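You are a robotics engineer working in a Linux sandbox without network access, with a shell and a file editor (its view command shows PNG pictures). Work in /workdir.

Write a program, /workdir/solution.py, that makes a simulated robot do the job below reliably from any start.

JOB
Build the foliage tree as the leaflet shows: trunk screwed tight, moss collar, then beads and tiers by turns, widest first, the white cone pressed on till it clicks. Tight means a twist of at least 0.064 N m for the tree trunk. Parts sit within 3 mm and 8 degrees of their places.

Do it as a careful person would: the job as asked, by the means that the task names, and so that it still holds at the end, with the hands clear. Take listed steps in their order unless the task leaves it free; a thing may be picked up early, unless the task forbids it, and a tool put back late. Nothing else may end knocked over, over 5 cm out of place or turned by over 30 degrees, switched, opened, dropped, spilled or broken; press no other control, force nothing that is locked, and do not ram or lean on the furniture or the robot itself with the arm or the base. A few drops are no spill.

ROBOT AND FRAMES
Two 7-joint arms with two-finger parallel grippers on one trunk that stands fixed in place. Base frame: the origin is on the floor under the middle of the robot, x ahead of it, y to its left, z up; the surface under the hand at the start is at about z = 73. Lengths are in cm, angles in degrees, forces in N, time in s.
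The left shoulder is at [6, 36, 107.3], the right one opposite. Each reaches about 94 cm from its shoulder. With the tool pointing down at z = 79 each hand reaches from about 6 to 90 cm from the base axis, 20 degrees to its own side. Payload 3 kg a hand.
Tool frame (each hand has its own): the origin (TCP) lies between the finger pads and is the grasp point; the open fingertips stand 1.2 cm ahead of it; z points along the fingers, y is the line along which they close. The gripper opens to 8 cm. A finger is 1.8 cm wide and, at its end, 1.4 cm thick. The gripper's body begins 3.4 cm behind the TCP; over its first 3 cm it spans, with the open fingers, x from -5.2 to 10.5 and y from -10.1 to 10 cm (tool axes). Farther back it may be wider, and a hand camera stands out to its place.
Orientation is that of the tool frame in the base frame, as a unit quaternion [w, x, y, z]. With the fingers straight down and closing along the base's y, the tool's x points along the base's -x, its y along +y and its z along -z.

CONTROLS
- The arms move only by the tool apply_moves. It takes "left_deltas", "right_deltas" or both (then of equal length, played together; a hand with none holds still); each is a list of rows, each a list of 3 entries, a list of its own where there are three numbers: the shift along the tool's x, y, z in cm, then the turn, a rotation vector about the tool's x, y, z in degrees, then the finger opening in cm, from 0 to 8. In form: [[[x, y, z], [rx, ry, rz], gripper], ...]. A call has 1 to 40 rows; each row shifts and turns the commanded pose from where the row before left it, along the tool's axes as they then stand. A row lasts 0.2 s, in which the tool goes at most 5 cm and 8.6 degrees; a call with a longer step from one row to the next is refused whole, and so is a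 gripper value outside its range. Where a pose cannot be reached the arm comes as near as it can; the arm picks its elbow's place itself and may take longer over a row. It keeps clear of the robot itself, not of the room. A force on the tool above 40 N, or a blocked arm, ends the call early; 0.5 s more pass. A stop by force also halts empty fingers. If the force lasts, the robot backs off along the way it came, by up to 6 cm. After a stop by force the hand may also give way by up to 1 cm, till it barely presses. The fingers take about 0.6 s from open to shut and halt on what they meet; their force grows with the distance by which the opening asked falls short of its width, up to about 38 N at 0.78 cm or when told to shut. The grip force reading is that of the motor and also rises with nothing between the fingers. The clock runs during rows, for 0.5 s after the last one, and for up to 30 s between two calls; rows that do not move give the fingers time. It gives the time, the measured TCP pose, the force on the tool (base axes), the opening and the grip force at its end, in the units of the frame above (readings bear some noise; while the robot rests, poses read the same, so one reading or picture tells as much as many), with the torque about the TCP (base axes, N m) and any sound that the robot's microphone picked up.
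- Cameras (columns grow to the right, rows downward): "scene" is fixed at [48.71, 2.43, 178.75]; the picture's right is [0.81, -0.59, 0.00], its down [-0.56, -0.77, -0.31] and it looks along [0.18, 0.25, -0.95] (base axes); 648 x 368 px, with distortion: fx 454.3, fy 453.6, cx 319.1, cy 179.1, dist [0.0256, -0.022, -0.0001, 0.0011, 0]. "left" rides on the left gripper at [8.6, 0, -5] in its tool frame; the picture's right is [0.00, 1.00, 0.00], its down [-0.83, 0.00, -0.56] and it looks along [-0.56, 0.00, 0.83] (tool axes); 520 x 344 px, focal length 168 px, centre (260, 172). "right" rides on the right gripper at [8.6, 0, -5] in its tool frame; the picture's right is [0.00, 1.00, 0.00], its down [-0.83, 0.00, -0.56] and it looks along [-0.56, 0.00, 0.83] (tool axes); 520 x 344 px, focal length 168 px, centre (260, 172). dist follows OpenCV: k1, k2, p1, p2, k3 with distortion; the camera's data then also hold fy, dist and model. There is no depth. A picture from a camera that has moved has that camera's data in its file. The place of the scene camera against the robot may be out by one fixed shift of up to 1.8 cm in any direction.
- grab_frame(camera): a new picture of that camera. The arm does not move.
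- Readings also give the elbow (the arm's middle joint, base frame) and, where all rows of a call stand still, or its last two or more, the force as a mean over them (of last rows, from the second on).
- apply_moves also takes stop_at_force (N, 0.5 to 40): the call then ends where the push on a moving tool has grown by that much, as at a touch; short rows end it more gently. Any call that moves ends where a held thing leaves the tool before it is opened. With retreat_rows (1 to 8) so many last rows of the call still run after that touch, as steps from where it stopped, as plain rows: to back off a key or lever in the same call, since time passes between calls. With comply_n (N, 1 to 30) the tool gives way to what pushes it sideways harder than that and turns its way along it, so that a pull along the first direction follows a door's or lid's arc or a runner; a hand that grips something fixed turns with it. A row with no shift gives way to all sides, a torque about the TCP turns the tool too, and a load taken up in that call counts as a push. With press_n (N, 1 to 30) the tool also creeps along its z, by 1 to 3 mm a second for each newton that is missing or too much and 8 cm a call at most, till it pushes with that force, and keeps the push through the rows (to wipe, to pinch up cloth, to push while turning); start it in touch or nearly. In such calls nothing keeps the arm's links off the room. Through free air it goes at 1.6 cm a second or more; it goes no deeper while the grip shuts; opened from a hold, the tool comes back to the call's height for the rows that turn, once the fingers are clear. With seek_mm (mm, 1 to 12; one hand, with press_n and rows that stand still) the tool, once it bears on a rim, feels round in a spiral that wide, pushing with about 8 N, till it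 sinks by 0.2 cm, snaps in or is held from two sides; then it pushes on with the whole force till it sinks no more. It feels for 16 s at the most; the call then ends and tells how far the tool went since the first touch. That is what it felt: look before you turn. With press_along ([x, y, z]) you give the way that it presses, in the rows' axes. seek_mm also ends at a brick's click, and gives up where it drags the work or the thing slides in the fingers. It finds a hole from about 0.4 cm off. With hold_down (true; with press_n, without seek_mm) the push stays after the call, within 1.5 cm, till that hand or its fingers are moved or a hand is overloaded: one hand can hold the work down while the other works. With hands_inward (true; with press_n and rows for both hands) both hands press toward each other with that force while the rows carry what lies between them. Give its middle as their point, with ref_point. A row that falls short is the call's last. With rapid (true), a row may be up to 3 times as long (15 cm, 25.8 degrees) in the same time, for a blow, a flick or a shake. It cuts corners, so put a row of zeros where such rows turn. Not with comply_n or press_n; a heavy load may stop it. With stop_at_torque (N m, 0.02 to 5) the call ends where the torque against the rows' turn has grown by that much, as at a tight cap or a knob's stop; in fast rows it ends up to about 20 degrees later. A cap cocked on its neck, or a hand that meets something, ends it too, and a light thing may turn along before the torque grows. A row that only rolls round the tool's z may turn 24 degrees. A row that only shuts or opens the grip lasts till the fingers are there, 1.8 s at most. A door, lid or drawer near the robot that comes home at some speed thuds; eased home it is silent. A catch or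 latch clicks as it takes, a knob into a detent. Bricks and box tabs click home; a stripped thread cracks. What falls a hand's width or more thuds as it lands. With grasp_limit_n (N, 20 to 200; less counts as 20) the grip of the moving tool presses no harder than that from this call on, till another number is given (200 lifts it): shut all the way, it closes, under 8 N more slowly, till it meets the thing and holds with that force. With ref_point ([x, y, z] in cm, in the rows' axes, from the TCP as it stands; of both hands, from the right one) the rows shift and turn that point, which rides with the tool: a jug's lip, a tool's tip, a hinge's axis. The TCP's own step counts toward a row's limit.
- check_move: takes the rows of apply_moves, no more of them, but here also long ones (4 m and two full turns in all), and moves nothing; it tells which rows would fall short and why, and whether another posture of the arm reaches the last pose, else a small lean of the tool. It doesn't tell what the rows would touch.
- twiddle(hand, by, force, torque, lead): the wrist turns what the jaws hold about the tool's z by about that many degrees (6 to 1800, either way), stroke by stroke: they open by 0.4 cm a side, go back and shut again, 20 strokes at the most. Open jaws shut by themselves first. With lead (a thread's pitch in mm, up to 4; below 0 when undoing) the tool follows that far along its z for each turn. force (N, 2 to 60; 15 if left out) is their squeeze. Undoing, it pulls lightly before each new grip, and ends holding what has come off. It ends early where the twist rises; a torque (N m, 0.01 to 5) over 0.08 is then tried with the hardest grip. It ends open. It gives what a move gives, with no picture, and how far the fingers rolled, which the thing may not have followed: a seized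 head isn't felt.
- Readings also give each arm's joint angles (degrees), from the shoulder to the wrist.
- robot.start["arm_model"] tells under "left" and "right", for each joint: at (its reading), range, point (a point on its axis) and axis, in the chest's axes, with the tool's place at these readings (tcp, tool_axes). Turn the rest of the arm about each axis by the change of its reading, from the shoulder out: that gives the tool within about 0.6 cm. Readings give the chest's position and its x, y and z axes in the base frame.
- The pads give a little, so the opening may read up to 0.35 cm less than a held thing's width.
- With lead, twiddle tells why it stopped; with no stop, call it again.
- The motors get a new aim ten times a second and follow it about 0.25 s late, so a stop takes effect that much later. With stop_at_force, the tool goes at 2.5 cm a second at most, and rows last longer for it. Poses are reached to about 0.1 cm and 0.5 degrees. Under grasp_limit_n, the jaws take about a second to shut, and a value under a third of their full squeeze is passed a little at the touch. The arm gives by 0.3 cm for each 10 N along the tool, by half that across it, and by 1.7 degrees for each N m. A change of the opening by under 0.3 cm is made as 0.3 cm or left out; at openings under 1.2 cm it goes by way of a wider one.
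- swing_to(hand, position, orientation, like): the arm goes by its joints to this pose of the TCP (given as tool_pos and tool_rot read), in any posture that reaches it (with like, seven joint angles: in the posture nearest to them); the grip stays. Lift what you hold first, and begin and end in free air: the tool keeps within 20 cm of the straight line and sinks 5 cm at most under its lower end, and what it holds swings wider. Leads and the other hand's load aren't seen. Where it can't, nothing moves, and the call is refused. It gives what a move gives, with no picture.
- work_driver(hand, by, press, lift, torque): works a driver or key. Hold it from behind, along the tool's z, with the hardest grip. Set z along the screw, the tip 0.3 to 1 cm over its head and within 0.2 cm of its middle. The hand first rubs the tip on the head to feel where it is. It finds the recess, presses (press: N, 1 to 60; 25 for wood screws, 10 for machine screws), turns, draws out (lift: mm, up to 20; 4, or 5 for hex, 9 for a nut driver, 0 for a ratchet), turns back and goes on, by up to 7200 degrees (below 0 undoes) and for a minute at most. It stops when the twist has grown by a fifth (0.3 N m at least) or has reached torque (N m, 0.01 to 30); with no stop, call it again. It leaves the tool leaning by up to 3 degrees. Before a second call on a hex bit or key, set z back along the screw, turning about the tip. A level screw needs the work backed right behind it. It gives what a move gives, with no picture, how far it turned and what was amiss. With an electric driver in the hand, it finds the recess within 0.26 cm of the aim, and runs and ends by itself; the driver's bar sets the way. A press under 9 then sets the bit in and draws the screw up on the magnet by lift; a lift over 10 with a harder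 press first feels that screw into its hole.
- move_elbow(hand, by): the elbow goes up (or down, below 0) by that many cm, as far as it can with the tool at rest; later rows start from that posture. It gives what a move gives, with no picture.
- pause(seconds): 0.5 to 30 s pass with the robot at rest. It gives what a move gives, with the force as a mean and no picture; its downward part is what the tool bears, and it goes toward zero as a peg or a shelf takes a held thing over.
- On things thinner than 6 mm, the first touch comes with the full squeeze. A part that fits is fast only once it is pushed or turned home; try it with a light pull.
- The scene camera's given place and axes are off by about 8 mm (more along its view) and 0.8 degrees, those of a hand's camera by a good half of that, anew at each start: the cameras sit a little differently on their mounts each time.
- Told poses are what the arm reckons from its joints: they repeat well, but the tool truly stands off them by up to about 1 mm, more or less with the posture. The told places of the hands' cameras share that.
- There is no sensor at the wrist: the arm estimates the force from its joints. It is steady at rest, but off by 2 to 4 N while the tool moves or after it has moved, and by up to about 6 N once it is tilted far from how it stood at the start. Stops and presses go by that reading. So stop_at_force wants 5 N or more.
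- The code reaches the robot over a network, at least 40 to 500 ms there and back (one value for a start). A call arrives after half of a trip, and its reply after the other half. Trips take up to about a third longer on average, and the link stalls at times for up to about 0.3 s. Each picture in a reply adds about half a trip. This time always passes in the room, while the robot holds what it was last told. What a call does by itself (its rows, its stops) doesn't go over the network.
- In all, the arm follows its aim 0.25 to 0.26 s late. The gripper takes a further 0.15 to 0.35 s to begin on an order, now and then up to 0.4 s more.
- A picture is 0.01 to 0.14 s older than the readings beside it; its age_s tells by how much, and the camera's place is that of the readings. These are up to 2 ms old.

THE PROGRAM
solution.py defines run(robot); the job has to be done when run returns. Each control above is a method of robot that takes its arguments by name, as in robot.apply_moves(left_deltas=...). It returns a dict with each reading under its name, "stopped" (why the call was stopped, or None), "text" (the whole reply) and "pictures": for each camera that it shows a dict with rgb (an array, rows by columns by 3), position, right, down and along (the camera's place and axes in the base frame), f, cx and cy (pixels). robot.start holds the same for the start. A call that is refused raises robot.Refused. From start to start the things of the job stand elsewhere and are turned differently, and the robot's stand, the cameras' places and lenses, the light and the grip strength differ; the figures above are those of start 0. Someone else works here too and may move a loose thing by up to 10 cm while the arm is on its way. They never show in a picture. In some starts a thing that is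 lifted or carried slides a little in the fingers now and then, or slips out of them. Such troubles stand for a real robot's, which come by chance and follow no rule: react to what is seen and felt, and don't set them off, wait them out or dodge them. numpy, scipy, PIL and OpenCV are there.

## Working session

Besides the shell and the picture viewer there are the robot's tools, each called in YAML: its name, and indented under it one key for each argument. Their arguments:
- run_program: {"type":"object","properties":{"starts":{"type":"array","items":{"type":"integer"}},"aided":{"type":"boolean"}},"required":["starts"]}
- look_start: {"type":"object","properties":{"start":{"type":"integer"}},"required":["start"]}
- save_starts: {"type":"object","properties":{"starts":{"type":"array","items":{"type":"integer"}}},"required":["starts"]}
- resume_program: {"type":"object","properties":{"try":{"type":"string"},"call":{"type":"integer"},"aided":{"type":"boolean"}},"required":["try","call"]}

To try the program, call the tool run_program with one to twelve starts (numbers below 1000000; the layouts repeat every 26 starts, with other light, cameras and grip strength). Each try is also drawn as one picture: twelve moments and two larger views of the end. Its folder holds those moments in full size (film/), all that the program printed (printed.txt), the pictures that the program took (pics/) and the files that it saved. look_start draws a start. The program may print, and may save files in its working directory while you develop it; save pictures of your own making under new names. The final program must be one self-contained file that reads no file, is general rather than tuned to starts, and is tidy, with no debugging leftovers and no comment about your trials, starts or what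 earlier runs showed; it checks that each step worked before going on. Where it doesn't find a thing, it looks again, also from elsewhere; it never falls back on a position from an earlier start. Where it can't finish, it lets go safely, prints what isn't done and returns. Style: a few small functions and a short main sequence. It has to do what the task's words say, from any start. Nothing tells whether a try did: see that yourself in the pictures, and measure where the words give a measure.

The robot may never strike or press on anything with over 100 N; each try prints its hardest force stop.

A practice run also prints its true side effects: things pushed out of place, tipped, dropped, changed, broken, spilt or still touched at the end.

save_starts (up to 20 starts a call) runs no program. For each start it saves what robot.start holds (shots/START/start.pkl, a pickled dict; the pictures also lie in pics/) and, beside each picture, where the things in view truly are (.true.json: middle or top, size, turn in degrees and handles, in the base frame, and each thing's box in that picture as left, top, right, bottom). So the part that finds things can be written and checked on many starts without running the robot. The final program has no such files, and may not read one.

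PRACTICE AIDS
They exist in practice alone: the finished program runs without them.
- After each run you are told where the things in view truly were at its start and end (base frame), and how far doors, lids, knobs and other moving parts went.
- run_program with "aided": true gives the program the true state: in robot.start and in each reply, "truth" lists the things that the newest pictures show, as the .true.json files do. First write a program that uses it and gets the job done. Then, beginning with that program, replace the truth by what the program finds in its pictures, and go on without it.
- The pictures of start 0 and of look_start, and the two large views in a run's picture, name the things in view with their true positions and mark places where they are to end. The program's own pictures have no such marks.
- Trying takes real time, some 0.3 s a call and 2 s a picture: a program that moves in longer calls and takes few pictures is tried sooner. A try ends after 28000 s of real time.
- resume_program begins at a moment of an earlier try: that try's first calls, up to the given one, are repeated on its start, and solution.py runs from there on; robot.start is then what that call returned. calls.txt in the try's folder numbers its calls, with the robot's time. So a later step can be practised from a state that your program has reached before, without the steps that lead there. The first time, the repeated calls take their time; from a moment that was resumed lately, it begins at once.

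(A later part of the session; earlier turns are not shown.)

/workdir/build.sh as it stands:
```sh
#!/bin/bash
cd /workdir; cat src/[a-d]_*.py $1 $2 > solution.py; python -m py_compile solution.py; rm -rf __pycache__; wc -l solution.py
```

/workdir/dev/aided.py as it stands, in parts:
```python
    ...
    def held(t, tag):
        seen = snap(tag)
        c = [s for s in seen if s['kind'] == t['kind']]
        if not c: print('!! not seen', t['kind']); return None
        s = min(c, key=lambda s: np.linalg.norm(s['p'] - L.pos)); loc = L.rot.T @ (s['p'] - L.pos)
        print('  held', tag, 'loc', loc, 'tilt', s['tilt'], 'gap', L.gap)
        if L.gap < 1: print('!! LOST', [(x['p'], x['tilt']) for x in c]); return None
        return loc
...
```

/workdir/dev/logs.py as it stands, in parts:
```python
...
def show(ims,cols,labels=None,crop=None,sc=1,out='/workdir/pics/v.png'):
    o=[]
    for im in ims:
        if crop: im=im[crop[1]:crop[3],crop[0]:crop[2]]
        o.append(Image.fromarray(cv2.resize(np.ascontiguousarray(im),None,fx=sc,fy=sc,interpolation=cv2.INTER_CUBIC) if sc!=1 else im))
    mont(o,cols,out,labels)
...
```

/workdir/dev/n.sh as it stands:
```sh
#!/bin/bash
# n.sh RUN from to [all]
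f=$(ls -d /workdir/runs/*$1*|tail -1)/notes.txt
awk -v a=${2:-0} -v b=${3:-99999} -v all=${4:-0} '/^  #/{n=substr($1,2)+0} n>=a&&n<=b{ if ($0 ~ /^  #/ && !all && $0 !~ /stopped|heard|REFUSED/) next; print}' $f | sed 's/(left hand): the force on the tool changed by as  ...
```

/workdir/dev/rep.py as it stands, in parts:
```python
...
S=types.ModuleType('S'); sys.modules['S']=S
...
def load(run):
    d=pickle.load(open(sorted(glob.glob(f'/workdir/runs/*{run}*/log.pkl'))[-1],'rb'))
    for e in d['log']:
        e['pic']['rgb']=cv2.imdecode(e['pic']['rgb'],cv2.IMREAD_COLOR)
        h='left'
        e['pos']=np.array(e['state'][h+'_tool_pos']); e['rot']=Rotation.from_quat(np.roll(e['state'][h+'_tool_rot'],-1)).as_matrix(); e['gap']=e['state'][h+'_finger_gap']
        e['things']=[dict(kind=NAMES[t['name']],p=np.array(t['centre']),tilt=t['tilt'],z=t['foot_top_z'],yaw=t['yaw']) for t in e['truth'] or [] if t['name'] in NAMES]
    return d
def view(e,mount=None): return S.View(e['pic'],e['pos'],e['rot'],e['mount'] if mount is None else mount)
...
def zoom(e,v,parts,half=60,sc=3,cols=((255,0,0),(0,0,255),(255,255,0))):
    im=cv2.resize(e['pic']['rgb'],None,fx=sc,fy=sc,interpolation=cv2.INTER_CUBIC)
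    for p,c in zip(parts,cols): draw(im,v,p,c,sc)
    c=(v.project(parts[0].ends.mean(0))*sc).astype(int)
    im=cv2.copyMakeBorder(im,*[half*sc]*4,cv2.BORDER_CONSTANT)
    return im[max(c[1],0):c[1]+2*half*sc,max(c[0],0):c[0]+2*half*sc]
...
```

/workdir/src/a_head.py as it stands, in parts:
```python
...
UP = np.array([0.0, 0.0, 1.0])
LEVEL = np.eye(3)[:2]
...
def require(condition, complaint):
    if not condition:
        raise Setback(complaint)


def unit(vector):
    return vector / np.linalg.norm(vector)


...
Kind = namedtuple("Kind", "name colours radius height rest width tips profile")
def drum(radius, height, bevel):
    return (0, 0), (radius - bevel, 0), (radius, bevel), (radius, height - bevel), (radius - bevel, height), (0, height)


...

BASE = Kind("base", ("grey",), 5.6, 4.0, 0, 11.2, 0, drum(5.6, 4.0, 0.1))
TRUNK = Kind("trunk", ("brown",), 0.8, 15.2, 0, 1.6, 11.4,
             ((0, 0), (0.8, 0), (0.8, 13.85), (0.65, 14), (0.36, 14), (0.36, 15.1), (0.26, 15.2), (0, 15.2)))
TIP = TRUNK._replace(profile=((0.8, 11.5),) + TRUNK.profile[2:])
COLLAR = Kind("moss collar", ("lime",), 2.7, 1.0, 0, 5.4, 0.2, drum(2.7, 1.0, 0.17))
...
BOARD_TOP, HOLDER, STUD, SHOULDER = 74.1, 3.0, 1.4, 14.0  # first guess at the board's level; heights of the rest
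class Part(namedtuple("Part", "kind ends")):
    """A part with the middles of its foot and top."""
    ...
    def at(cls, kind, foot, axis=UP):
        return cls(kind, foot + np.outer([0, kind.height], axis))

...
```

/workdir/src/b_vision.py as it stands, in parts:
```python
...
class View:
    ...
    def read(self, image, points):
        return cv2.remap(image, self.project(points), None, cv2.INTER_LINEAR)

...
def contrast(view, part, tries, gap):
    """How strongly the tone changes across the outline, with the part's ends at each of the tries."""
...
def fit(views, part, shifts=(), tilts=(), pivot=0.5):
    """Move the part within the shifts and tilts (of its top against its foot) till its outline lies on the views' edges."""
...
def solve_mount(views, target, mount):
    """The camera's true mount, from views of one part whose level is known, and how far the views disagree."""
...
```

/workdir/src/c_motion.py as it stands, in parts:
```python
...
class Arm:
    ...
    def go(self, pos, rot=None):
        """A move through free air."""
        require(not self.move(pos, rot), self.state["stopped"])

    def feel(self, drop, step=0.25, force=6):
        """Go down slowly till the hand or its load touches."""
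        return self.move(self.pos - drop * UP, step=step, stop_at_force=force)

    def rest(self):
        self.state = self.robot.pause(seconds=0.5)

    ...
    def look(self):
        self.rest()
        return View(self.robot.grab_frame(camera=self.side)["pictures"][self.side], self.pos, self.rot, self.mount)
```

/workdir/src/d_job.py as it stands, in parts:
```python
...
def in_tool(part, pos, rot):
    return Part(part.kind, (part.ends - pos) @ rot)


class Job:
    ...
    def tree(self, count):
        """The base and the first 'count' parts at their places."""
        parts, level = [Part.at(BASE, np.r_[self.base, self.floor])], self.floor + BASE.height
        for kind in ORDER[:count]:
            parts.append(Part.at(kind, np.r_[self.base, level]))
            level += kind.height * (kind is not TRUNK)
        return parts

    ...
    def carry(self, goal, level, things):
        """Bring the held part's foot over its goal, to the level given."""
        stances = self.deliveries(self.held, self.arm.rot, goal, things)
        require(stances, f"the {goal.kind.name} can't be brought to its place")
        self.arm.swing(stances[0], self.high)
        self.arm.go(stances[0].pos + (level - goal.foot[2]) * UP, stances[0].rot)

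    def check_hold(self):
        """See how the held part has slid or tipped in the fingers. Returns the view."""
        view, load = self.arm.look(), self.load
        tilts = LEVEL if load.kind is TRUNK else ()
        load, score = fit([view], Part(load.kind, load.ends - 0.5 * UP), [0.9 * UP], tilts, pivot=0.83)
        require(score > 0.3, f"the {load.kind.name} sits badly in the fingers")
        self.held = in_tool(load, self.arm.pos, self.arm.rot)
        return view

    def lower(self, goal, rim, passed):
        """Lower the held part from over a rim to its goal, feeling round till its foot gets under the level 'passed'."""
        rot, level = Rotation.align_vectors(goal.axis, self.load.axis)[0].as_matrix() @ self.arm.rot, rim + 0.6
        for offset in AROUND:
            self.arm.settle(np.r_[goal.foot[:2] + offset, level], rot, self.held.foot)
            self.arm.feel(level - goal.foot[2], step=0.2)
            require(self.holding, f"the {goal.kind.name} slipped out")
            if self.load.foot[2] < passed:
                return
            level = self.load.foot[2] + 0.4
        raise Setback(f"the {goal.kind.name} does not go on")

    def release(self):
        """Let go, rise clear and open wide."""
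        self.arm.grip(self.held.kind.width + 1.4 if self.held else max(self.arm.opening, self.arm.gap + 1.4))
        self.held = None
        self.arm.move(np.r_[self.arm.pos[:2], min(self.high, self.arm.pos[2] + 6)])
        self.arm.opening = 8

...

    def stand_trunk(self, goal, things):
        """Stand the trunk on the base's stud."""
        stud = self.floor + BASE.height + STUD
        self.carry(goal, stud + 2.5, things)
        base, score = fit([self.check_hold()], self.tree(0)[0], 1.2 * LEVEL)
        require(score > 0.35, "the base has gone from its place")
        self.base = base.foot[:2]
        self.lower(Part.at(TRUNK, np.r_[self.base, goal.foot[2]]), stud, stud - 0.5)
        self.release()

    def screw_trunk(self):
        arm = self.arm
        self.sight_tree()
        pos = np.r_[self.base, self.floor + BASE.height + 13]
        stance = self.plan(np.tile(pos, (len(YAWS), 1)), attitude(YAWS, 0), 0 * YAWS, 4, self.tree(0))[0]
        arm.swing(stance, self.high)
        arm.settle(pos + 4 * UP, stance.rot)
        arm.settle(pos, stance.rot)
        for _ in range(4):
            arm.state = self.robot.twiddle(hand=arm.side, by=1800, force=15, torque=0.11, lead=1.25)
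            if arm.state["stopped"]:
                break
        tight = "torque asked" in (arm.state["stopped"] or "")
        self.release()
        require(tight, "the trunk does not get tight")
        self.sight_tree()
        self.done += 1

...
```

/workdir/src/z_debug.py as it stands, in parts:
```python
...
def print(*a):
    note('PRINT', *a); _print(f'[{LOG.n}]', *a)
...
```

View /workdir/pics/v.png

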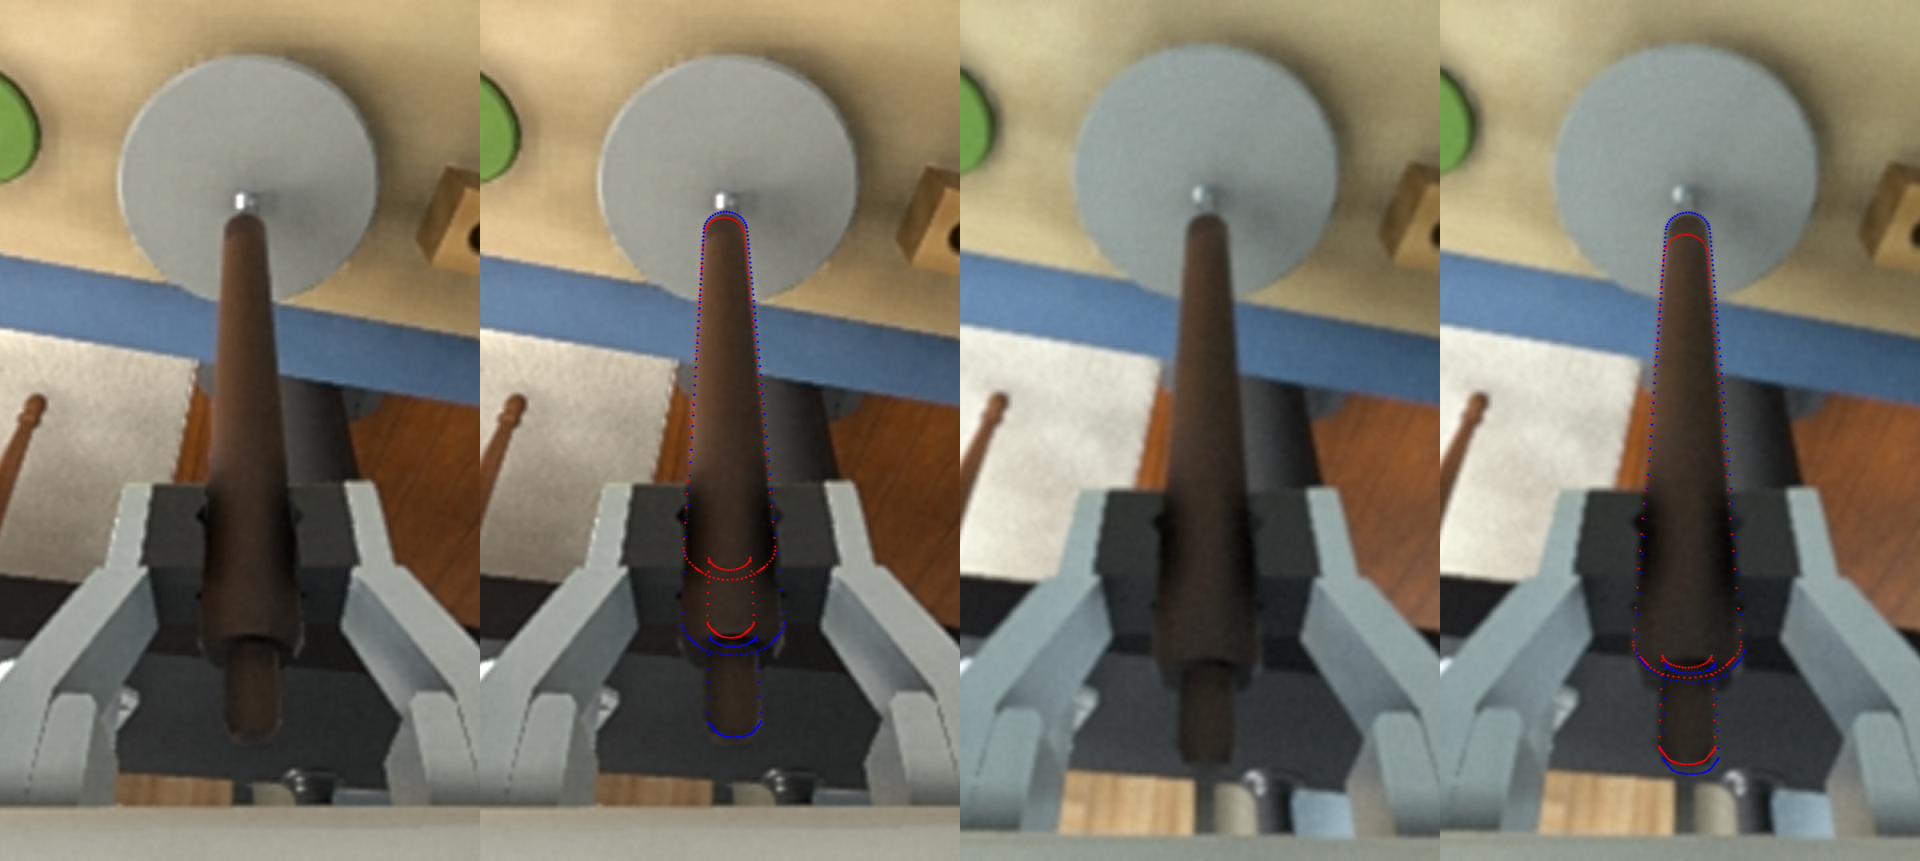

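```bash
cd /workdir; cat >> dev/rep.py <<'E'
def old(run):
    """views of an 011 run, with the mount solved from the low views"""
    import logs
    L=logs.load(run); H=[e for e in L if e['cam']=='left']
    e=H[0]; p=e['pic']
    m0=np.r_[(p['position']-e['pos'])@e['rot'],Rotation.from_matrix(e['rot'].T@np.transpose([p[a] for a in ('right','down','along')])).as_rotvec()]
    for e in H:
        e['mount']=m0
        for t in e['things']: t['kind']={'collar':'moss collar','topper':'white cone','widest':'widest tier','wide':'wide tier','middle':'middle tier','narrow':'narrow tier','narrowest':'narrowest tier'}.get(t['kind'],t['kind'])
    low=[e for e in H if e['tag'].startswith('low')]
    c=[t for t in low[0]['things'] if t['kind']=='moss collar'][0]
    m,w=S.solve_mount([view(e) for e in low],S.Part.at(S.COLLAR,np.r_[c['p'][:2],74.1]),m0)
    for e in H: e['mount']=m
    return H,w
E
cat > dev/t1.py <<'E'
import sys,time; sys.path.insert(0,'/workdir/dev')
from rep import *
from scipy.optimize import minimize
D=[]
for s in (101,102,103,104,105,106):
    H,w=old(f'011_start{s}'); print(s,w,H[0]['mount'][:3]); D.append([view(e) for e in H if e['tag'].startswith('high') or e['tag']=='survey'])
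pickle.dump([[ (v.tone.astype(np.float16),v.focal,v.centre,v.eye,v.axes) for v in V] for V in D],open('/tmp/high.pkl','wb'))
def total(kind,foot,sel):
    tot=0
    for V in D:
        p=S.Part.at(kind,foot); V=[V[i] for i in sel]
        tries=p.ends+np.array([[np.r_[x,y,0]]*2 for x in (-.1,-.05,0,.05,.1) for y in (-.1,-.05,0,.05,.1)])
        tot+=np.mean([S.contrast(v,p,tries,1.5) for v in V],0).max()
    return tot/len(D)
def base(x): return S.BASE._replace(profile=((0,0),(x[0],0),(x[1],4-x[3]),(x[2],4),(0,4)))
for x in ([5.6,5.6,5.5,.1],[5.6,5.6,5.3,.3],[5.6,5.4,5.3,.1],[5.6,5.2,5.1,.1],[5.4,5.6,5.5,.1]):
    print(x,total(base(x),np.array([67.7,27.5,74.1]),range(11)))
r=minimize(lambda x:-total(base(x),np.array([67.7,27.5,74.1]),range(11)),[5.6,5.5,5.3,.2],method='Nelder-Mead',options=dict(maxfev=80,initial_simplex=np.array([5.6,5.5,5.3,.2])+np.r_[np.zeros((1,4)),np.eye(4)*.12]))
print(r.x,r.fun)
for rad in (.8,.77,.75,.72,.7):
    k=S.TRUNK._replace(profile=((rad,3.2),(rad,13.85),(rad-.15,14),(.36,14),(.36,15.1),(.26,15.2),(0,15.2)))
    print(rad,total(k,np.array([67.7,16,74.0]),range(11)))
E
python dev/t1.py
```

```text
101 2.024513200325706 [ 8.83 -0.22 -5.32]
102 1.6408263909076861 [ 9.2  -0.09 -5.02]
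103 2.1393227549731733 [ 8.17 -0.08 -5.13]
104 4.023479481937537 [ 8.62 -0.3  -5.17]
105 2.0295848971202646 [ 8.71  0.23 -4.75]
106 1.5992763016503124 [ 9.03  0.58 -4.69]
[5.6, 5.6, 5.5, 0.1] 0.47897968
[5.6, 5.6, 5.3, 0.3] 0.4879849
[5.6, 5.4, 5.3, 0.1] 0.44630304
[5.6, 5.2, 5.1, 0.1] 0.37204123
[5.4, 5.6, 5.5, 0.1] 0.49685988
[4.45 5.75 5.39 0.72] -0.5460928678512573
0.8 0.5941999
0.77 0.5987554
0.75 0.5989526
0.72 0.5954831
0.7 0.59038067
```

```bash
cd /workdir; python - <<'E'
import sys,time; sys.path.insert(0,'/workdir/dev')
from rep import *
H,w=old('011_start101')
ims=[]
for e in [H[i] for i in (3,4,5,7,11,12,13,14,15)]:
    v=view(e); p=S.Part.at(S.BASE,np.array([67.7,27.5,74.1]))
    ims.append(zoom(e,v,[p],half=85,sc=3))
show(ims,3,sc=1)
E
```

```text
(no output)
```

View /workdir/pics/v.png

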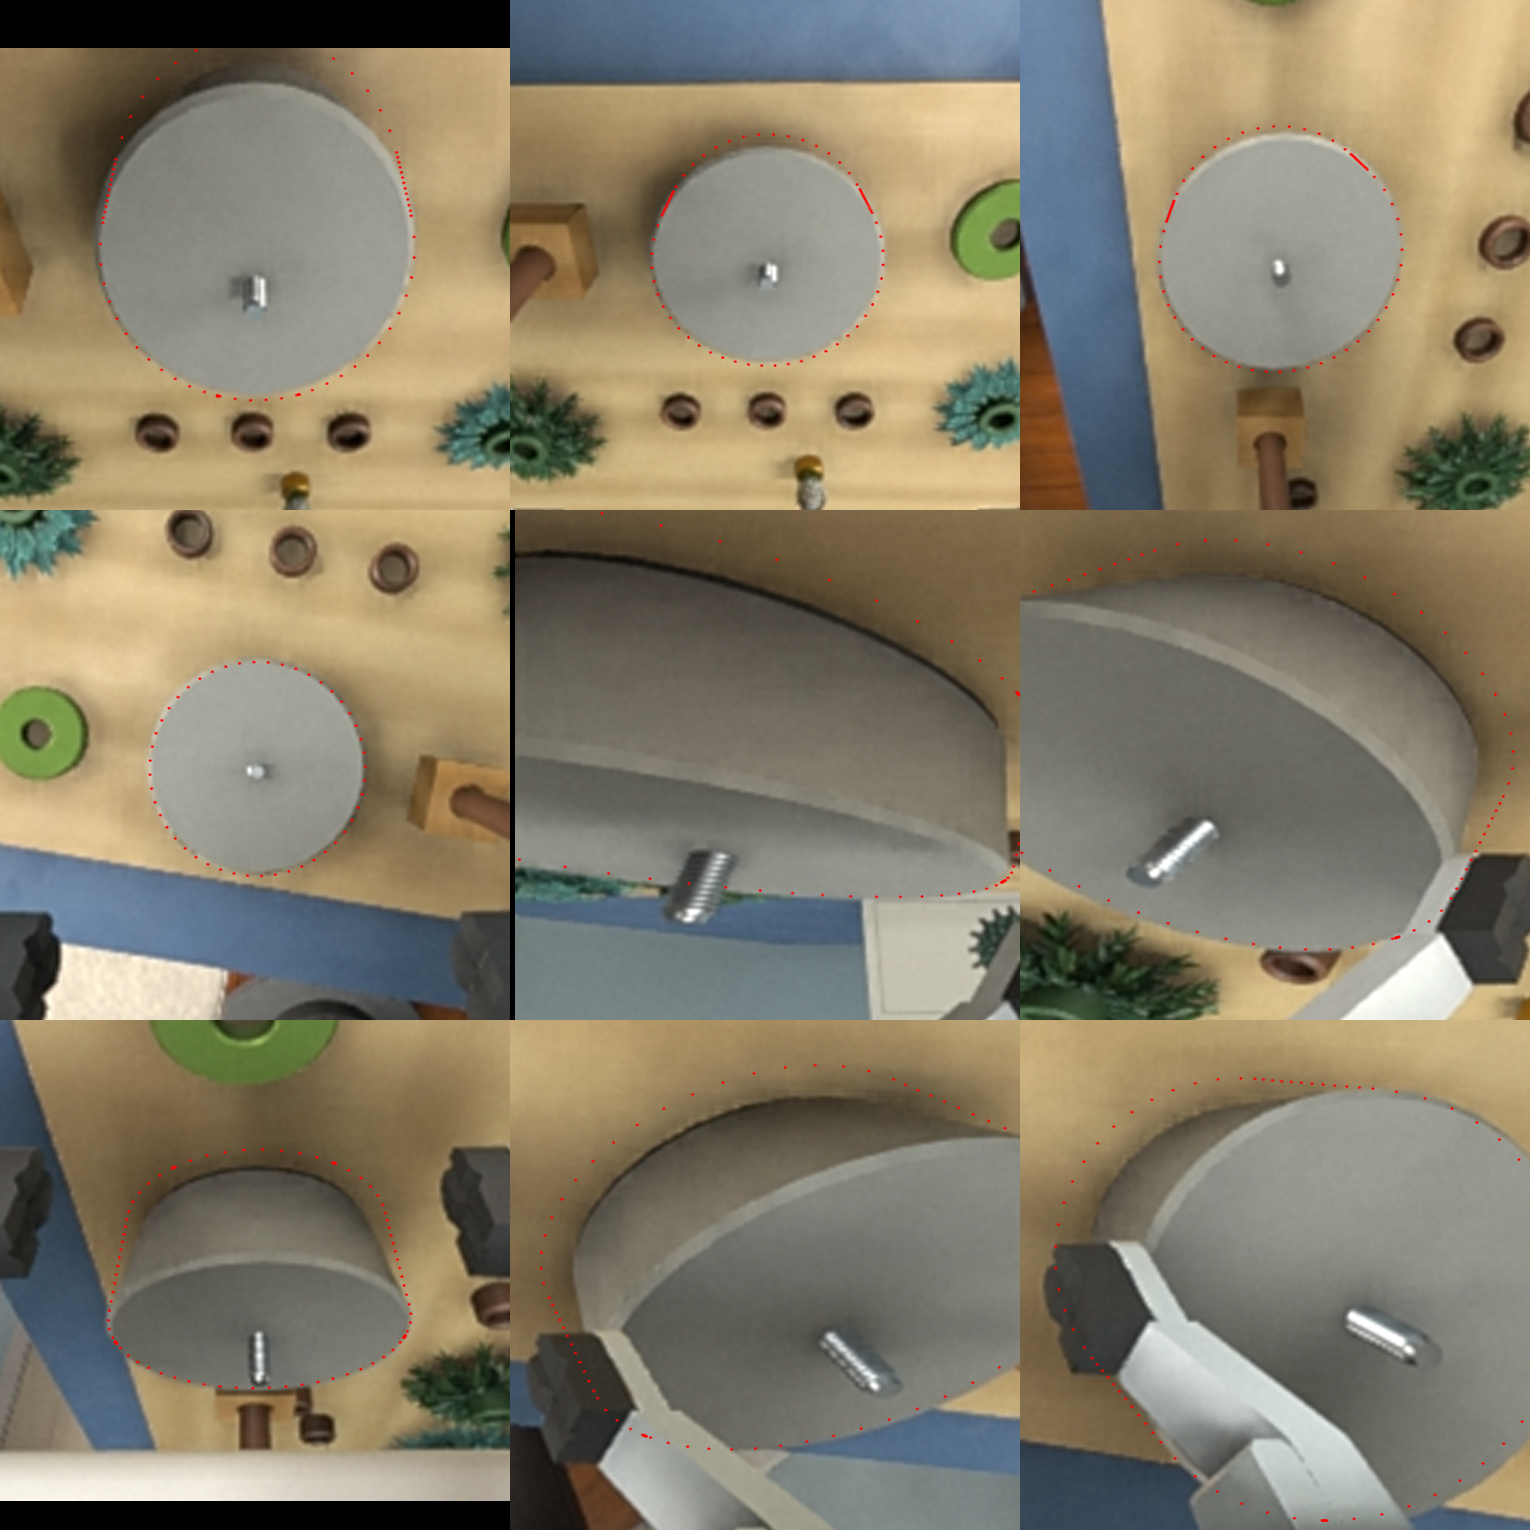

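```bash
cd /workdir; cat > dev/t1.py <<'E'
import sys,time; sys.path.insert(0,'/workdir/dev')
from rep import *
from scipy.optimize import minimize
D=[]
for s in (101,102,103,105):
    H,w=old(f'011_start{s}'); D.append([view(H[i]) for i in (2,3,4,5,6,7,8,9,10,12,13)])
def total(kind,foot,sel):
    tot=0
    for V in D:
        p=S.Part.at(kind,foot); V=[V[i] for i in sel]
        tries=p.ends+np.array([[np.r_[x,y,0]]*2 for x in (-.1,-.05,0,.05,.1) for y in (-.1,-.05,0,.05,.1)])
        tot+=np.mean([S.contrast(v,p,tries,1.5) for v in V],0).max()
    return tot/len(D)
def base(x): return S.BASE._replace(profile=((0,0),(x[0],0),(x[1],4-x[3]),(x[2],4),(0,4)))
x0=np.array([4.7,5.6,5.35,.25])
r=minimize(lambda x:-total(base(x),np.array([67.7,27.5,74.1]),range(11)),x0,method='Nelder-Mead',options=dict(maxfev=80,initial_simplex=x0+np.r_[np.zeros((1,4)),np.eye(4)*.08]))
print(r.x,r.fun)
for x in (r.x,[4.7,5.6,5.35,.25],[4.7,5.65,5.4,.3]):
  k=base(x); print(x)
  for V in D:
    print(' '.join(str(S.fit([v],S.Part.at(k,np.array([67.9,27.8,74.1])),1.2*S.LEVEL)[0].foot[:2]-[67.7,27.5]) for v in V[:9]))
E
python dev/t1.py
```

```text
[4.41 5.72 5.43 0.54] -0.5435094833374023
[4.41 5.72 5.43 0.54]
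[-0.15  0.03] [-0.08 -0.1 ] [-0.09 -0.01] [-0.    0.06] [ 0.07 -0.  ] [0.08 0.05] [-0.03  0.09] [-0.08  0.01] [ 0.02 -0.07]
[-0.16 -0.07] [-0.06 -0.03] [-0.05 -0.04] [0.12 0.06] [ 0.1  -0.03] [ 0.16 -0.03] [0.08 0.01] [-0.06 -0.06] [ 0.08 -0.19]
[0.08 0.29] [0.08 0.15] [0.02 0.24] [ 0.15 -0.  ] [-0.05 -0.09] [-0.02 -0.06] [ 0.18 -0.01] [0.05 0.21] [-0.1   0.12]
[-0.21 -0.09] [-0.15  0.  ] [-0.12 -0.05] [-0.09 -0.03] [-0.14 -0.05] [-0.08  0.01] [-0.12 -0.02] [-0.11 -0.07] [-0.08 -0.05]
[4.7, 5.6, 5.35, 0.25]
[-0.28 -0.  ] [-0.24 -0.1 ] [-0.23 -0.02] [-0.03  0.17] [0.23 0.02] [0.12 0.06] [-0.07  0.23] [-0.23  0.03] [-0.03 -0.21]
[-0.31 -0.09] [-0.26 -0.06] [-0.2  -0.06] [0.11 0.19] [ 0.3  -0.02] [ 0.2  -0.02] [0.04 0.15] [-0.24 -0.05] [ 0.04 -0.32]
[-0.07  0.27] [-0.09  0.13] [-0.12  0.21] [0.11 0.11] [ 0.09 -0.1 ] [ 0.   -0.08] [0.14 0.13] [-0.09  0.2 ] [-0.16 -0.01]
[-0.34 -0.08] [-0.31  0.01] [-0.26 -0.04] [-0.1   0.11] [ 0.02 -0.05] [-0.04  0.02] [-0.14  0.1 ] [-0.26 -0.08] [-0.13 -0.18]
[4.7, 5.65, 5.4, 0.3]
[-0.25  0.01] [-0.2  -0.09] [-0.2  -0.02] [-0.01  0.16] [0.14 0.02] [0.11 0.05] [-0.06  0.18] [-0.19  0.01] [-0.02 -0.15]
[-0.25 -0.07] [-0.22 -0.04] [-0.16 -0.05] [0.1  0.15] [ 0.26 -0.01] [ 0.18 -0.01] [0.04 0.12] [-0.18 -0.06] [ 0.06 -0.28]
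[-0.02  0.28] [-0.04  0.14] [-0.08  0.22] [0.12 0.07] [ 0.03 -0.08] [-0.   -0.07] [0.15 0.08] [-0.04  0.21] [-0.14  0.05]
[-0.3  -0.06] [-0.26 -0.01] [-0.21 -0.04] [-0.11  0.08] [ 0.02 -0.06] [-0.06  0.03] [-0.14  0.05] [-0.21 -0.08] [-0.12 -0.14]
```

```bash
cd /workdir; cat > dev/t2.py <<'E'
import sys,time; sys.path.insert(0,'/workdir/dev')
from rep import *
D=[]
for s in (101,102,103,105):
    H,w=old(f'011_start{s}'); D.append([view(H[i]) for i in (2,3,4,5,6,7,8,9,10,12,13)])
def base(x): return S.BASE._replace(profile=((0,0),(x[0],0),(x[1],4-x[3]),(x[2],4),(0,4)))
for x in ([4.45,5.7,5.4,.5],[4.6,5.6,5.35,.3],[4.4,5.6,5.35,.3],[4.4,5.6,5.3,.5]):
  k=base(x); print(x); E=[]
  for V in D:
    o=[]
    for v in V[:9]:
        p=S.Part.at(k,np.array([67.9,27.8,74.1])); ray=S.unit(v.eye-p.ends[1])
        q,sc=S.fit([v],p,[*(1.2*S.LEVEL),0.8*ray]); t=(q.foot[2]-74.1)/ray[2]
        o.append(np.r_[(q.foot-t*ray)[:2]-[67.7,27.5],t,sc])
    o=np.array(o); o[:,:2]-=o[:,:2].mean(0); E.append(o)
  print(np.mean(E,0).T, np.sqrt(np.mean(np.array(E)[...,:2]**2)))
E
python dev/t2.py
```

```text
[4.45, 5.7, 5.4, 0.5]
[[-0.12 -0.07 -0.05  0.08  0.05  0.08  0.05 -0.03  0.01]
 [ 0.03  0.    0.03  0.03 -0.04 -0.01  0.02  0.01 -0.07]
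 [-0.22 -0.1  -0.02  0.08  0.16 -0.05  0.07 -0.02 -0.03]
 [ 0.6   0.57  0.6   0.6   0.55  0.59  0.6   0.6   0.59]] 0.08535245794257257
[4.6, 5.6, 5.35, 0.3]
[[-0.16 -0.12 -0.09  0.1   0.15  0.13  0.07 -0.08  0.01]
 [ 0.01 -0.01  0.02  0.09 -0.03 -0.01  0.08  0.01 -0.15]
 [ 0.16  0.19  0.21  0.3   0.32  0.22  0.28  0.21  0.19]
 [ 0.6   0.57  0.6   0.6   0.55  0.59  0.59  0.6   0.59]] 0.11330647643761008
[4.4, 5.6, 5.35, 0.3]
[[-0.16 -0.1  -0.09  0.1   0.15  0.12  0.07 -0.09  0.  ]
 [ 0.01 -0.01  0.02  0.09 -0.03 -0.01  0.08  0.01 -0.15]
 [ 0.16  0.18  0.21  0.3   0.32  0.22  0.28  0.21  0.19]
 [ 0.6   0.56  0.6   0.6   0.55  0.59  0.59  0.6   0.59]] 0.11161050762528595
[4.4, 5.6, 5.3, 0.5]
[[-0.12 -0.06 -0.04  0.08  0.05  0.07  0.05 -0.04  0.  ]
 [ 0.02 -0.    0.03  0.02 -0.04 -0.01  0.02  0.02 -0.06]
 [ 0.4   0.27  0.44  0.51  0.5   0.42  0.5   0.39  0.42]
 [ 0.6   0.57  0.6   0.6   0.55  0.59  0.6   0.6   0.59]] 0.08255020632924083
```

```bash
cd /workdir; python - <<'E'
s=open('src/a_head.py').read()
s=s.replace('BASE = Kind("base", ("grey",), 5.6, 4.0, 0, 11.2, 0, drum(5.6, 4.0, 0.1))','BASE = Kind("base", ("grey",), 5.6, 4.0, 0, 11.2, 0, ((0, 0), (4.45, 0), (5.7, 3.5), (5.4, 4), (0, 4)))')
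s=s.replace("((0, 0), (0.8, 0), (0.8, 13.85), (0.65, 14),","((0, 0), (0.76, 0), (0.76, 13.85), (0.62, 14),")
s=s.replace("((0.8, 11.5),)","((0.76, 11.5),)")
open('src/a_head.py','w').write(s)
s=open('src/d_job.py').read()
a=s.index("    def check_hold(self"); b=s.index("    def lower(")
s=s[:a]+'''    def check_hold(self, shifts=(), tilts=()):
        """See how the held part has slid or tipped in the fingers. Returns the view."""
        view = self.arm.look()
        load, score = fit([view], self.load, shifts, tilts, pivot=0.83)
        require(score > 0.3, f"the {load.kind.name} sits badly in the fingers")
        self.held = in_tool(load, self.arm.pos, self.arm.rot)
        return view

    def slid(self, drop):
        self.held = Part(self.held.kind, self.held.ends - drop * self.arm.rot[2])

'''+s[b:]
a=s.index("    def stand_trunk(self"); b=s.index("    def screw_trunk")
s=s[:a]+'''    def stand_trunk(self, goal, things):
        """Feel the base's top with the trunk's foot, then stand it on the stud."""
        arm, top = self.arm, self.floor + BASE.height
        self.carry(goal, top + STUD + 2.5, things)
        arm.go(arm.pos + 3 * arm.rot[:, 1])
        require(arm.feel(STUD + 3.2, step=0.2) and self.holding, "the trunk's foot does not find the base")
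        arm.rest()
        self.slid(self.load.foot[2] - top)
        arm.go(arm.pos + (STUD + 0.8) * UP)
        base, score = fit([self.check_hold(tilts=LEVEL)], self.tree(0)[0], 1.2 * LEVEL)
        require(score > 0.35, "the base has gone from its place")
        self.base = base.foot[:2]
        self.lower(Part.at(TRUNK, np.r_[self.base, goal.foot[2]]), top + STUD, top + STUD - 0.5)
        self.release()

'''+s[b:]
s=s.replace('''        self.check_hold()
''','''        self.slid(0.5)
        self.check_hold(shifts=[0.9 * UP])
''')
open('src/d_job.py','w').write(s)
E
./build.sh src/z_debug.py; grep -n "" runs/013_start101/calls.txt | sed -n 150,160p | cut -c1-150
```

```text
872 solution.py
150:150 265.2 s pause
151:151 265.4 s grab_frame
152:152 268.0 s swing_to
153:153 269.2 s pause
154:154 269.5 s grab_frame
155:155 275.7 s swing_to
156:156 277.0 s apply_moves
157:157 278.2 s apply_moves
158:158 279.4 s pause
159:159 279.6 s grab_frame
160:160 281.1 s apply_moves
```

run_program:
  starts: [101,104]
  aided: true

```text
start 101: the program ran to its end; ended at 1098 s after 595 calls; force stops 9, the hardest at 60 N; side effects: none; picture: runs/014_start101/film.png
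truly, at the start (base frame, cm): moss collar middle [67.2, 40.0, 74.6], turned -90.0 degrees; spacer bead middle [79.7, 33.3, 74.7], turned -90.0 degrees; widest tier middle [82.7, 58.0, 75.2], turned -90.0 degrees; spacer bead middle [79.6, 27.5, 74.7], turned -90.0 degrees; wide tier middle [83.7, -3.5, 74.9], turned -90.0 degrees; spacer bead middle [79.7, 21.7, 74.7], turned -90.0 degrees; middle tier middle [81.7, 11.3, 75.2], turned -90.0 degrees; spacer bead middle [70.2, 9.0, 74.7], turned -90.0 degrees; narrow tier middle [79.7, 42.7, 74.9], turned -90.0 degrees; spacer bead middle [72.3, 3.0, 74.7], turned -90.0 degrees; narrowest tier middle [69.2, 50.0, 75.2], turned -90.0 degrees; tree trunk middle [67.7, 16.0, 81.7], turned -90.0 degrees; white cone topper middle [85.4, 30.5, 76.2], turned -90.0 degrees; concrete tree base middle [67.7, 27.5, 76.8], turned -90.0 degrees
truly, at the end (base frame, cm): moss collar middle [67.6, 27.4, 78.6], turned -35.0 degrees; spacer bead middle [69.8, 63.1, 74.7], turned 54.0 degrees; widest tier middle [82.7, 58.0, 75.2], turned -90.0 degrees; spacer bead middle [64.8, 58.7, 74.7], turned 63.0 degrees; wide tier middle [83.7, -3.5, 74.9], turned -90.0 degrees; spacer bead middle [65.6, 36.2, 74.7], turned 163.0 degrees; middle tier middle [81.7, 11.3, 75.2], turned -90.0 degrees; spacer bead middle [91.6, 52.1, 75.3], turned 129.0 degrees; narrow tier middle [79.7, 42.7, 74.9], turned -90.0 degrees; spacer bead middle [65.5, 36.1, 75.9], turned -40.0 degrees; narrowest tier middle [69.2, 50.0, 75.2], turned -90.0 degrees; tree trunk middle [67.5, 27.3, 85.7], turned -87.0 degrees; white cone topper middle [65.4, -2.9, 76.2], turned -42.0 degrees; concrete tree base middle [67.5, 27.3, 76.8], turned -92.0 degrees
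[324] Setback: stopped in row 6 (left hand): the force on the tool passed its limit at 60 N (the readings are from after the stop); the commanded pose is now the measured one
[368] Setback: stopped in row 7 (left hand): the force on the tool passed its limit at 48 N (the readings are from after the stop); the commanded pose is now the measured one
[400] Setback: the arm can't get to where it would look from
[413] Setback: stopped in row 5 (left hand): the force on the tool passed its limit at 40 N (the readings are from after the stop); the commanded pose is now the measured one
[436] Setback: stopped in row 5 (left hand): the force on the tool passed its limit at 40 N (the readings are from after the stop); the commanded pose is now the measured one
[465] Setback: stopped in row 5 (left hand): the force on the tool passed its limit at 40 N (the readings are from after the stop); the commanded pose is now the measured one
[494] Setback: stopped in row 5 (left hand): the force on the tool passed its limit at 40 N (the readings are from after the stop); the commanded pose is now the measured one
[523] Setback: stopped in row 6 (left hand): the force on the tool passed its limit at 40 N (the readings are from after the stop); the commanded pose is now the measured one
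[554] Setback: stopped in row 5 (left hand): the force on the tool passed its limit at 40 N (the readings are from after the stop); the commanded pose is now the measured one
[585] Setback: stopped in row 5 (left hand): the force on the tool passed its limit at 40 N (the readings are from after the stop); the commanded pose is now the measured one
[595] Not done (stopped in row 5 (left hand): the force on the tool passed its limit at 40 N (the readings are from after the stop); the commanded pose is now the measured one): bead, widest tier, bead, wide tier, bead, middle tier, bead, narrow tier, bead, narrowest tier, white cone.

start 104: the program ran to its end; ended at 1217 s after 663 calls; force stops 10, the hardest at 40 N; side effects: none; picture: runs/014_start104/film.png
truly, at the start (base frame, cm): moss collar middle [67.2, 40.0, 74.6], turned -90.0 degrees; spacer bead middle [79.7, 33.3, 74.7], turned -90.0 degrees; widest tier middle [82.7, 58.0, 75.2], turned -90.0 degrees; spacer bead middle [79.6, 27.5, 74.7], turned -90.0 degrees; wide tier middle [83.7, -3.5, 74.9], turned -90.0 degrees; spacer bead middle [79.7, 21.7, 74.7], turned -90.0 degrees; middle tier middle [81.7, 11.3, 75.2], turned -90.0 degrees; spacer bead middle [70.2, 9.0, 74.7], turned -90.0 degrees; narrow tier middle [79.7, 42.7, 74.9], turned -90.0 degrees; spacer bead middle [72.3, 3.0, 74.7], turned -90.0 degrees; narrowest tier middle [69.2, 50.0, 75.2], turned -90.0 degrees; tree trunk middle [67.7, 16.0, 81.7], turned -90.0 degrees; white cone topper middle [85.4, 30.5, 76.2], turned -90.0 degrees; concrete tree base middle [67.7, 27.5, 76.8], turned -90.0 degrees
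truly, at the end (base frame, cm): moss collar middle [67.7, 27.0, 78.6], turned -31.0 degrees; spacer bead middle [65.0, 36.3, 74.7], turned -7.0 degrees; widest tier middle [82.7, 58.0, 75.2], turned -90.0 degrees; spacer bead middle [65.1, 57.4, 74.7], turned 55.0 degrees; wide tier middle [83.7, -3.5, 74.9], turned -90.0 degrees; spacer bead middle [65.0, 36.4, 75.9], turned -143.0 degrees; middle tier middle [81.7, 11.3, 75.2], turned -90.0 degrees; spacer bead middle [70.2, 9.0, 74.7], turned -90.0 degrees; narrow tier middle [79.7, 42.7, 74.9], turned -90.0 degrees; spacer bead middle [72.1, 3.5, 74.7], turned 120.0 degrees; narrowest tier middle [69.2, 50.0, 75.2], turned -90.0 degrees; tree trunk middle [67.7, 27.1, 85.7], turned -87.0 degrees; white cone topper middle [65.2, -10.1, 76.2], turned -89.0 degrees; concrete tree base middle [67.7, 27.1, 76.8], turned -93.0 degrees
[93] Setback: stopped in row 3 (left hand): the held thing left the tool; the commanded pose is now the measured one
[213] Setback: the trunk has gone from its place
[233] Setback: the trunk has gone from its place
[386] Setback: stopped in row 5 (left hand): the force on the tool passed its limit at 40 N (the readings are from after the stop); the commanded pose is now the measured one
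[415] Setback: stopped in row 5 (left hand): the force on the tool passed its limit at 40 N (the readings are from after the stop); the commanded pose is now the measured one
[444] Setback: stopped in row 5 (left hand): the force on the tool passed its limit at 40 N (the readings are from after the stop); the commanded pose is now the measured one
[473] Setback: stopped in row 6 (left hand): the force on the tool passed its limit at 40 N (the readings are from after the stop); the commanded pose is now the measured one
[504] Setback: stopped in row 6 (left hand): the force on the tool passed its limit at 40 N (the readings are from after the stop); the commanded pose is now the measured one
[533] Setback: stopped in row 5 (left hand): the force on the tool passed its limit at 40 N (the readings are from after the stop); the commanded pose is now the measured one
[562] Setback: stopped in row 5 (left hand): the force on the tool passed its limit at 40 N (the readings are from after the stop); the commanded pose is now the measured one
[591] Setback: stopped in row 5 (left hand): the force on the tool passed its limit at 40 N (the readings are from after the stop); the commanded pose is now the measured one
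[624] Setback: stopped in row 5 (left hand): the force on the tool passed its limit at 40 N (the readings are from after the stop); the commanded pose is now the measured one
[653] Setback: stopped in row 6 (left hand): the force on the tool passed its limit at 40 N (the readings are from after the stop); the commanded pose is now the measured one
[663] Not done (stopped in row 6 (left hand): the force on the tool passed its limit at 40 N (the readings are from after the stop); the commanded pose is now the measured one): bead, widest tier, bead, wide tier, bead, middle tier, bead, narrow tier, bead, narrowest tier, white cone.
```

```bash
cd /workdir; W=200 dev/n.sh 014_start101 155 402 | grep -v "examine bead" | head -70
```

```text
FIT take trunk pic33 score 0.64 foot [67.62 16.02 74.15] moved [0.   0.22 0.  ] axis [0. 0. 1.] err [-0.08  0.02] top 0.15 tilt 0
  #171 303s apply stand_trunk [68.57, 25.08, 90.73] gap 1.51 F [1.2, 3.0, 1.0] stopped in row 23 touch
FIT stand_trunk/check_hold trunk pic34 score 0.67 foot [68.43 25.07 80.34] moved [-0.1 -0.   0. ] axis [0.01 0.   1.  ] err [-0.11 -0.03] top 0.14 tilt 0
FIT stand_trunk base pic34 score 0.53 foot [67.52 27.47 74.15] moved [-0.36 -0.5   0.  ] axis [0. 0. 1.] err [-0.18 -0.03] top -1.35 tilt 0
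  #178 312s apply stand_trunk/lower [67.65, 27.49, 91.16] gap 1.51 F [3.4, -0.6, 1.4] stopped in row 12 touch
LOWERED trunk [67.58 27.46 78.58] goal [67.52 27.47 77.95]
SURVEY done=0 pic37 base(67.9,27.7):0.64 trunk(67.9,27.7):0.55 trunk(67.9,17.5):0.32 widest ti(82.4,57.2):0.53 wide tier(83.6,-3.0):0.66 middle ti(81.6,11.5):0.48 narrow ti(79.4,42.5):0.49 narrowest(6
FIT screw_trunk/sight_tree trunk pic39 score 0.71 foot [67.55 27.54 78.15] moved [0.03 0.07 0.  ] axis [0. 0. 1.] err [-0.15  0.04] top -0.35 tilt 0
  #210 441s twidd screw_trunk [67.57, 27.39, 90.81] gap 2.56 F [2.2, 2.0, 2.1] q [-9, 25, 18, 111, -11, 45, -110] fingers rolled: 163.0 | strokes: 3 | stopped: the twist at the wrist rose to the torqu
FIT screw_trunk/sight_tree trunk pic41 score 0.77 foot [67.56 27.44 78.15] moved [ 0.01 -0.1   0.  ] axis [0. 0. 1.] err [-0.04  0.04] top 0.05 tilt 0
SURVEY done=1 pic44 base(67.6,27.7):0.64 widest ti(82.4,57.2):0.53 wide tier(83.4,-2.8):0.66 middle ti(81.4,11.7):0.47 narrow ti(79.1,42.5):0.49 narrowest(69.4,50.0):0.62 moss coll(67.1,40.0):0.87 bea
FIT examine moss collar pic44 score 0.82 foot [67.1  39.99 74.15] moved [-0.03  0.03 -0.  ] axis [0. 0. 1.] err [-0.1  -0.01] top 0.05 tilt 0
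CHOOSE moss collar [67.1  39.99 74.15] -> [67.56 27.44 89.25] room 3.5 z [ 0.05  0.17 -0.98] q [ -16.   12.   15.  111.  -15.   56. -101.]
FIT take moss collar pic45 score 0.92 foot [67.17 40.01 74.15] moved [0.07 0.02 0.  ] axis [0. 0. 1.] err [-0.03  0.01] top 0.05 tilt 0
FIT mount_part/check_hold moss collar pic46 score 0.55 foot [67.54 27.46 96.06] moved [0.   0.   0.73] axis [-0.   -0.01  1.  ] err [-0.26  0.26] top 0.16 tilt 1
  #251 497s apply mount_part/lower [67.58, 27.51, 93.69] gap 4.93 F [2.9, 0.8, 3.4] stopped in row 11 touch
  #254 501s apply mount_part/lower [67.73, 27.42, 93.86] gap 4.93 F [4.4, 2.3, 2.3] stopped in row 4 touchh
  #257 505s apply mount_part/lower [67.56, 27.6, 93.6] gap 4.93 F [0.6, 2.2, 1.3] stopped in row 6 touchh
LOWERED moss collar [67.39 27.58 89.16] goal [67.56 27.44 89.25]
  #267 519s apply mount_part/release [67.37, 27.6, 90.49] gap 6.84 F [2.4, -1.3, 4.0] q [12, 27, -3, 106, -8, 54, -46] heard: thud
FIT mount_part/sight_tree trunk pic49 score 0.78 foot [67.56 27.4  78.15] moved [ 0.   -0.04  0.  ] axis [0. 0. 1.] err [-0.04  0.  ] top 0.05 tilt 0
SURVEY done=2 pic52 base(95.4,45.5):0.44 widest ti(82.4,57.2):0.53 wide tier(83.9,-3.0):0.66 middle ti(81.6,11.5):0.43 narrow ti(79.1,42.5):0.50 narrowest(69.4,50.0):0.56 bead(72.1,3.2):0.57 bead(65.4
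CHOOSE bead [69.62 62.83 74.15] -> [95.38 45.46 89.25] None
CHOOSE bead [65.12 58.56 74.15] -> [95.38 45.46 89.25] None
CHOOSE bead [70.16  8.97 74.15] -> [95.38 45.46 89.25] None
CHOOSE bead [72.24  2.99 74.15] -> [95.38 45.46 89.25] None
CHOOSE bead [65.49  4.55 74.15] -> [95.38 45.46 89.25] None
CHOOSE bead [65.49  4.55 74.15] -> [65.38 36.09 74.15] room 3.2 z [-0.02  0.17 -0.98] q [ 35.  28.  -6.  85.  -6.  74. -53.]
FIT relocate/take bead pic53 score 0.69 foot [65.5   4.61 74.15] moved [0.01 0.06 0.  ] axis [0. 0. 1.] err [0.   0.01] top 0.05 tilt 0
SURVEY done=2 pic56 base(95.4,45.5):0.44 widest ti(82.6,57.5):0.53 wide tier(83.6,-2.8):0.66 middle ti(81.6,11.7):0.46 narrow ti(79.4,42.5):0.48 narrowest(69.4,50.0):0.61 bead(72.1,3.0):0.60 bead(70.1
CHOOSE bead [69.64 62.93 74.15] -> [95.38 45.46 89.25] None
CHOOSE bead [65.47 36.1  74.15] -> [95.38 45.46 89.25] None
CHOOSE bead [65.11 58.66 74.15] -> [95.38 45.46 89.25] None
CHOOSE bead [70.14  8.9  74.15] -> [95.38 45.46 89.25] None
CHOOSE bead [72.2   2.97 74.15] -> [95.38 45.46 89.25] None
CHOOSE bead [72.2   2.97 74.15] -> [65.38 28.59 74.15] room 3.1 z [ 0.28  0.2  -0.94] q [  27.   32.    5.   81.  -24.   61. -103.]
FIT relocate/take bead pic57 score 0.64 foot [72.23  3.02 74.15] moved [0.03 0.05 0.  ] axis [0. 0. 1.] err [-0.07  0.02] top 0.05 tilt 0
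  #324 614s apply relocate/set_down/carry [66.34, 28.91, 90.41] gap 2.45 F [2.0, 6.4, 8.2] stopped in row 6 (left hand): the force on the tool passed its limit a
PRINT Setback: stopped in row 6 (left hand): the force on the tool passed its limit at 60 N (the readings are from after the stop); the commanded pose is now the measured one
  #328 625s apply recover/set_down [72.28, 3.01, 75.81] gap 2.48 F [4.0, 2.8, 4.7] stopped in row 19 touch
SURVEY done=2 pic60 base(95.4,45.5):0.45 widest ti(82.6,57.2):0.52 wide tier(83.1,-2.8):0.66 middle ti(81.6,11.5):0.46 narrow ti(79.4,42.5):0.49 narrowest(69.6,50.0):0.61 bead(72.4,3.0):0.61 bead(70.4
CHOOSE bead [69.66 62.89 74.15] -> [95.38 45.46 89.25] None
CHOOSE bead [65.15 58.58 74.15] -> [95.38 45.46 89.25] None
CHOOSE bead [70.14  8.93 74.15] -> [95.38 45.46 89.25] None
CHOOSE bead [72.27  2.94 74.15] -> [95.38 45.46 89.25] None
CHOOSE bead [72.27  2.94 74.15] -> [65.38 36.09 74.15] room 2.9 z [ 0.28  0.2  -0.94] q [  27.   33.    5.   81.  -24.   61. -103.]
FIT relocate/take bead pic61 score 0.64 foot [72.3   3.02 74.15] moved [0.03 0.08 0.  ] axis [0. 0. 1.] err [0.   0.02] top 0.05 tilt 0
  #354 669s apply relocate/set_down [65.45, 36.21, 76.92] gap 2.45 F [2.4, 4.1, 1.5] stopped in row 16 touch
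SURVEY done=2 pic64 base(95.4,45.5):0.45 widest ti(82.6,57.2):0.52 wide tier(83.4,-3.0):0.66 middle ti(81.6,11.5):0.45 narrow ti(79.4,42.5):0.49 narrowest(69.4,49.7):0.59 bead(65.1,58.5):0.48 bead(70.
CHOOSE bead [69.69 62.87 74.15] -> [95.38 45.46 89.25] None
CHOOSE bead [65.47 36.1  74.88] -> [95.38 45.46 89.25] None
CHOOSE bead [65.15 58.58 74.15] -> [95.38 45.46 89.25] None
CHOOSE bead [67.44 22.39 73.2 ] -> [95.38 45.46 89.25] room 3.5 z [-0.32 -0.56 -0.77] q [ 3. 27. -1. 88. 35. 87. 53.]
  #368 695s apply take [67.71, 22.07, 88.22] gap 7.96 F [-2.8, 0.0, 4.2] stopped in row 7 (left hand): the force on the tool passed its limit a
PRINT Setback: stopped in row 7 (left hand): the force on the tool passed its limit at 48 N (the readings are from after the stop); the commanded pose is now the measured one
SURVEY done=2 pic67 base(95.4,45.5):0.45 widest ti(82.1,57.2):0.54 wide tier(83.4,-2.8):0.66 middle ti(81.6,11.5):0.47 narrow ti(79.6,42.5):0.48 narrowest(69.6,50.0):0.60 bead(65.1,58.5):0.51 bead(69.
CHOOSE bead [69.65 62.83 74.15] -> [95.38 45.46 89.25] None
CHOOSE bead [65.42 36.13 74.92] -> [95.38 45.46 89.25] None
CHOOSE bead [65.16 58.54 74.15] -> [95.38 45.46 89.25] None
CHOOSE bead [70.14  8.95 74.15] -> [95.38 45.46 89.25] room 2.7 z [ 0.32  0.56 -0.77] q [ 39.  30.  -8.  87. -39.  70. -72.]
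FIT take bead pic68 score 0.67 foot [70.18  8.93 74.15] moved [ 0.04 -0.03  0.  ] axis [0. 0. 1.] err [-0.02 -0.07] top 0.05 tilt 0
FIT mount_part/check_hold bead pic69 score 0.69 foot [95.38 45.44 95.61] moved [0.   0.   0.27] axis [-0.    0.01  1.  ] err [-0.22 -0.05] top -0.29 tilt 0
LOWERED bead [95.34 45.53 89.29] goal [95.38 45.46 89.25]
PRINT Setback: the arm can't get to where it would look from
```

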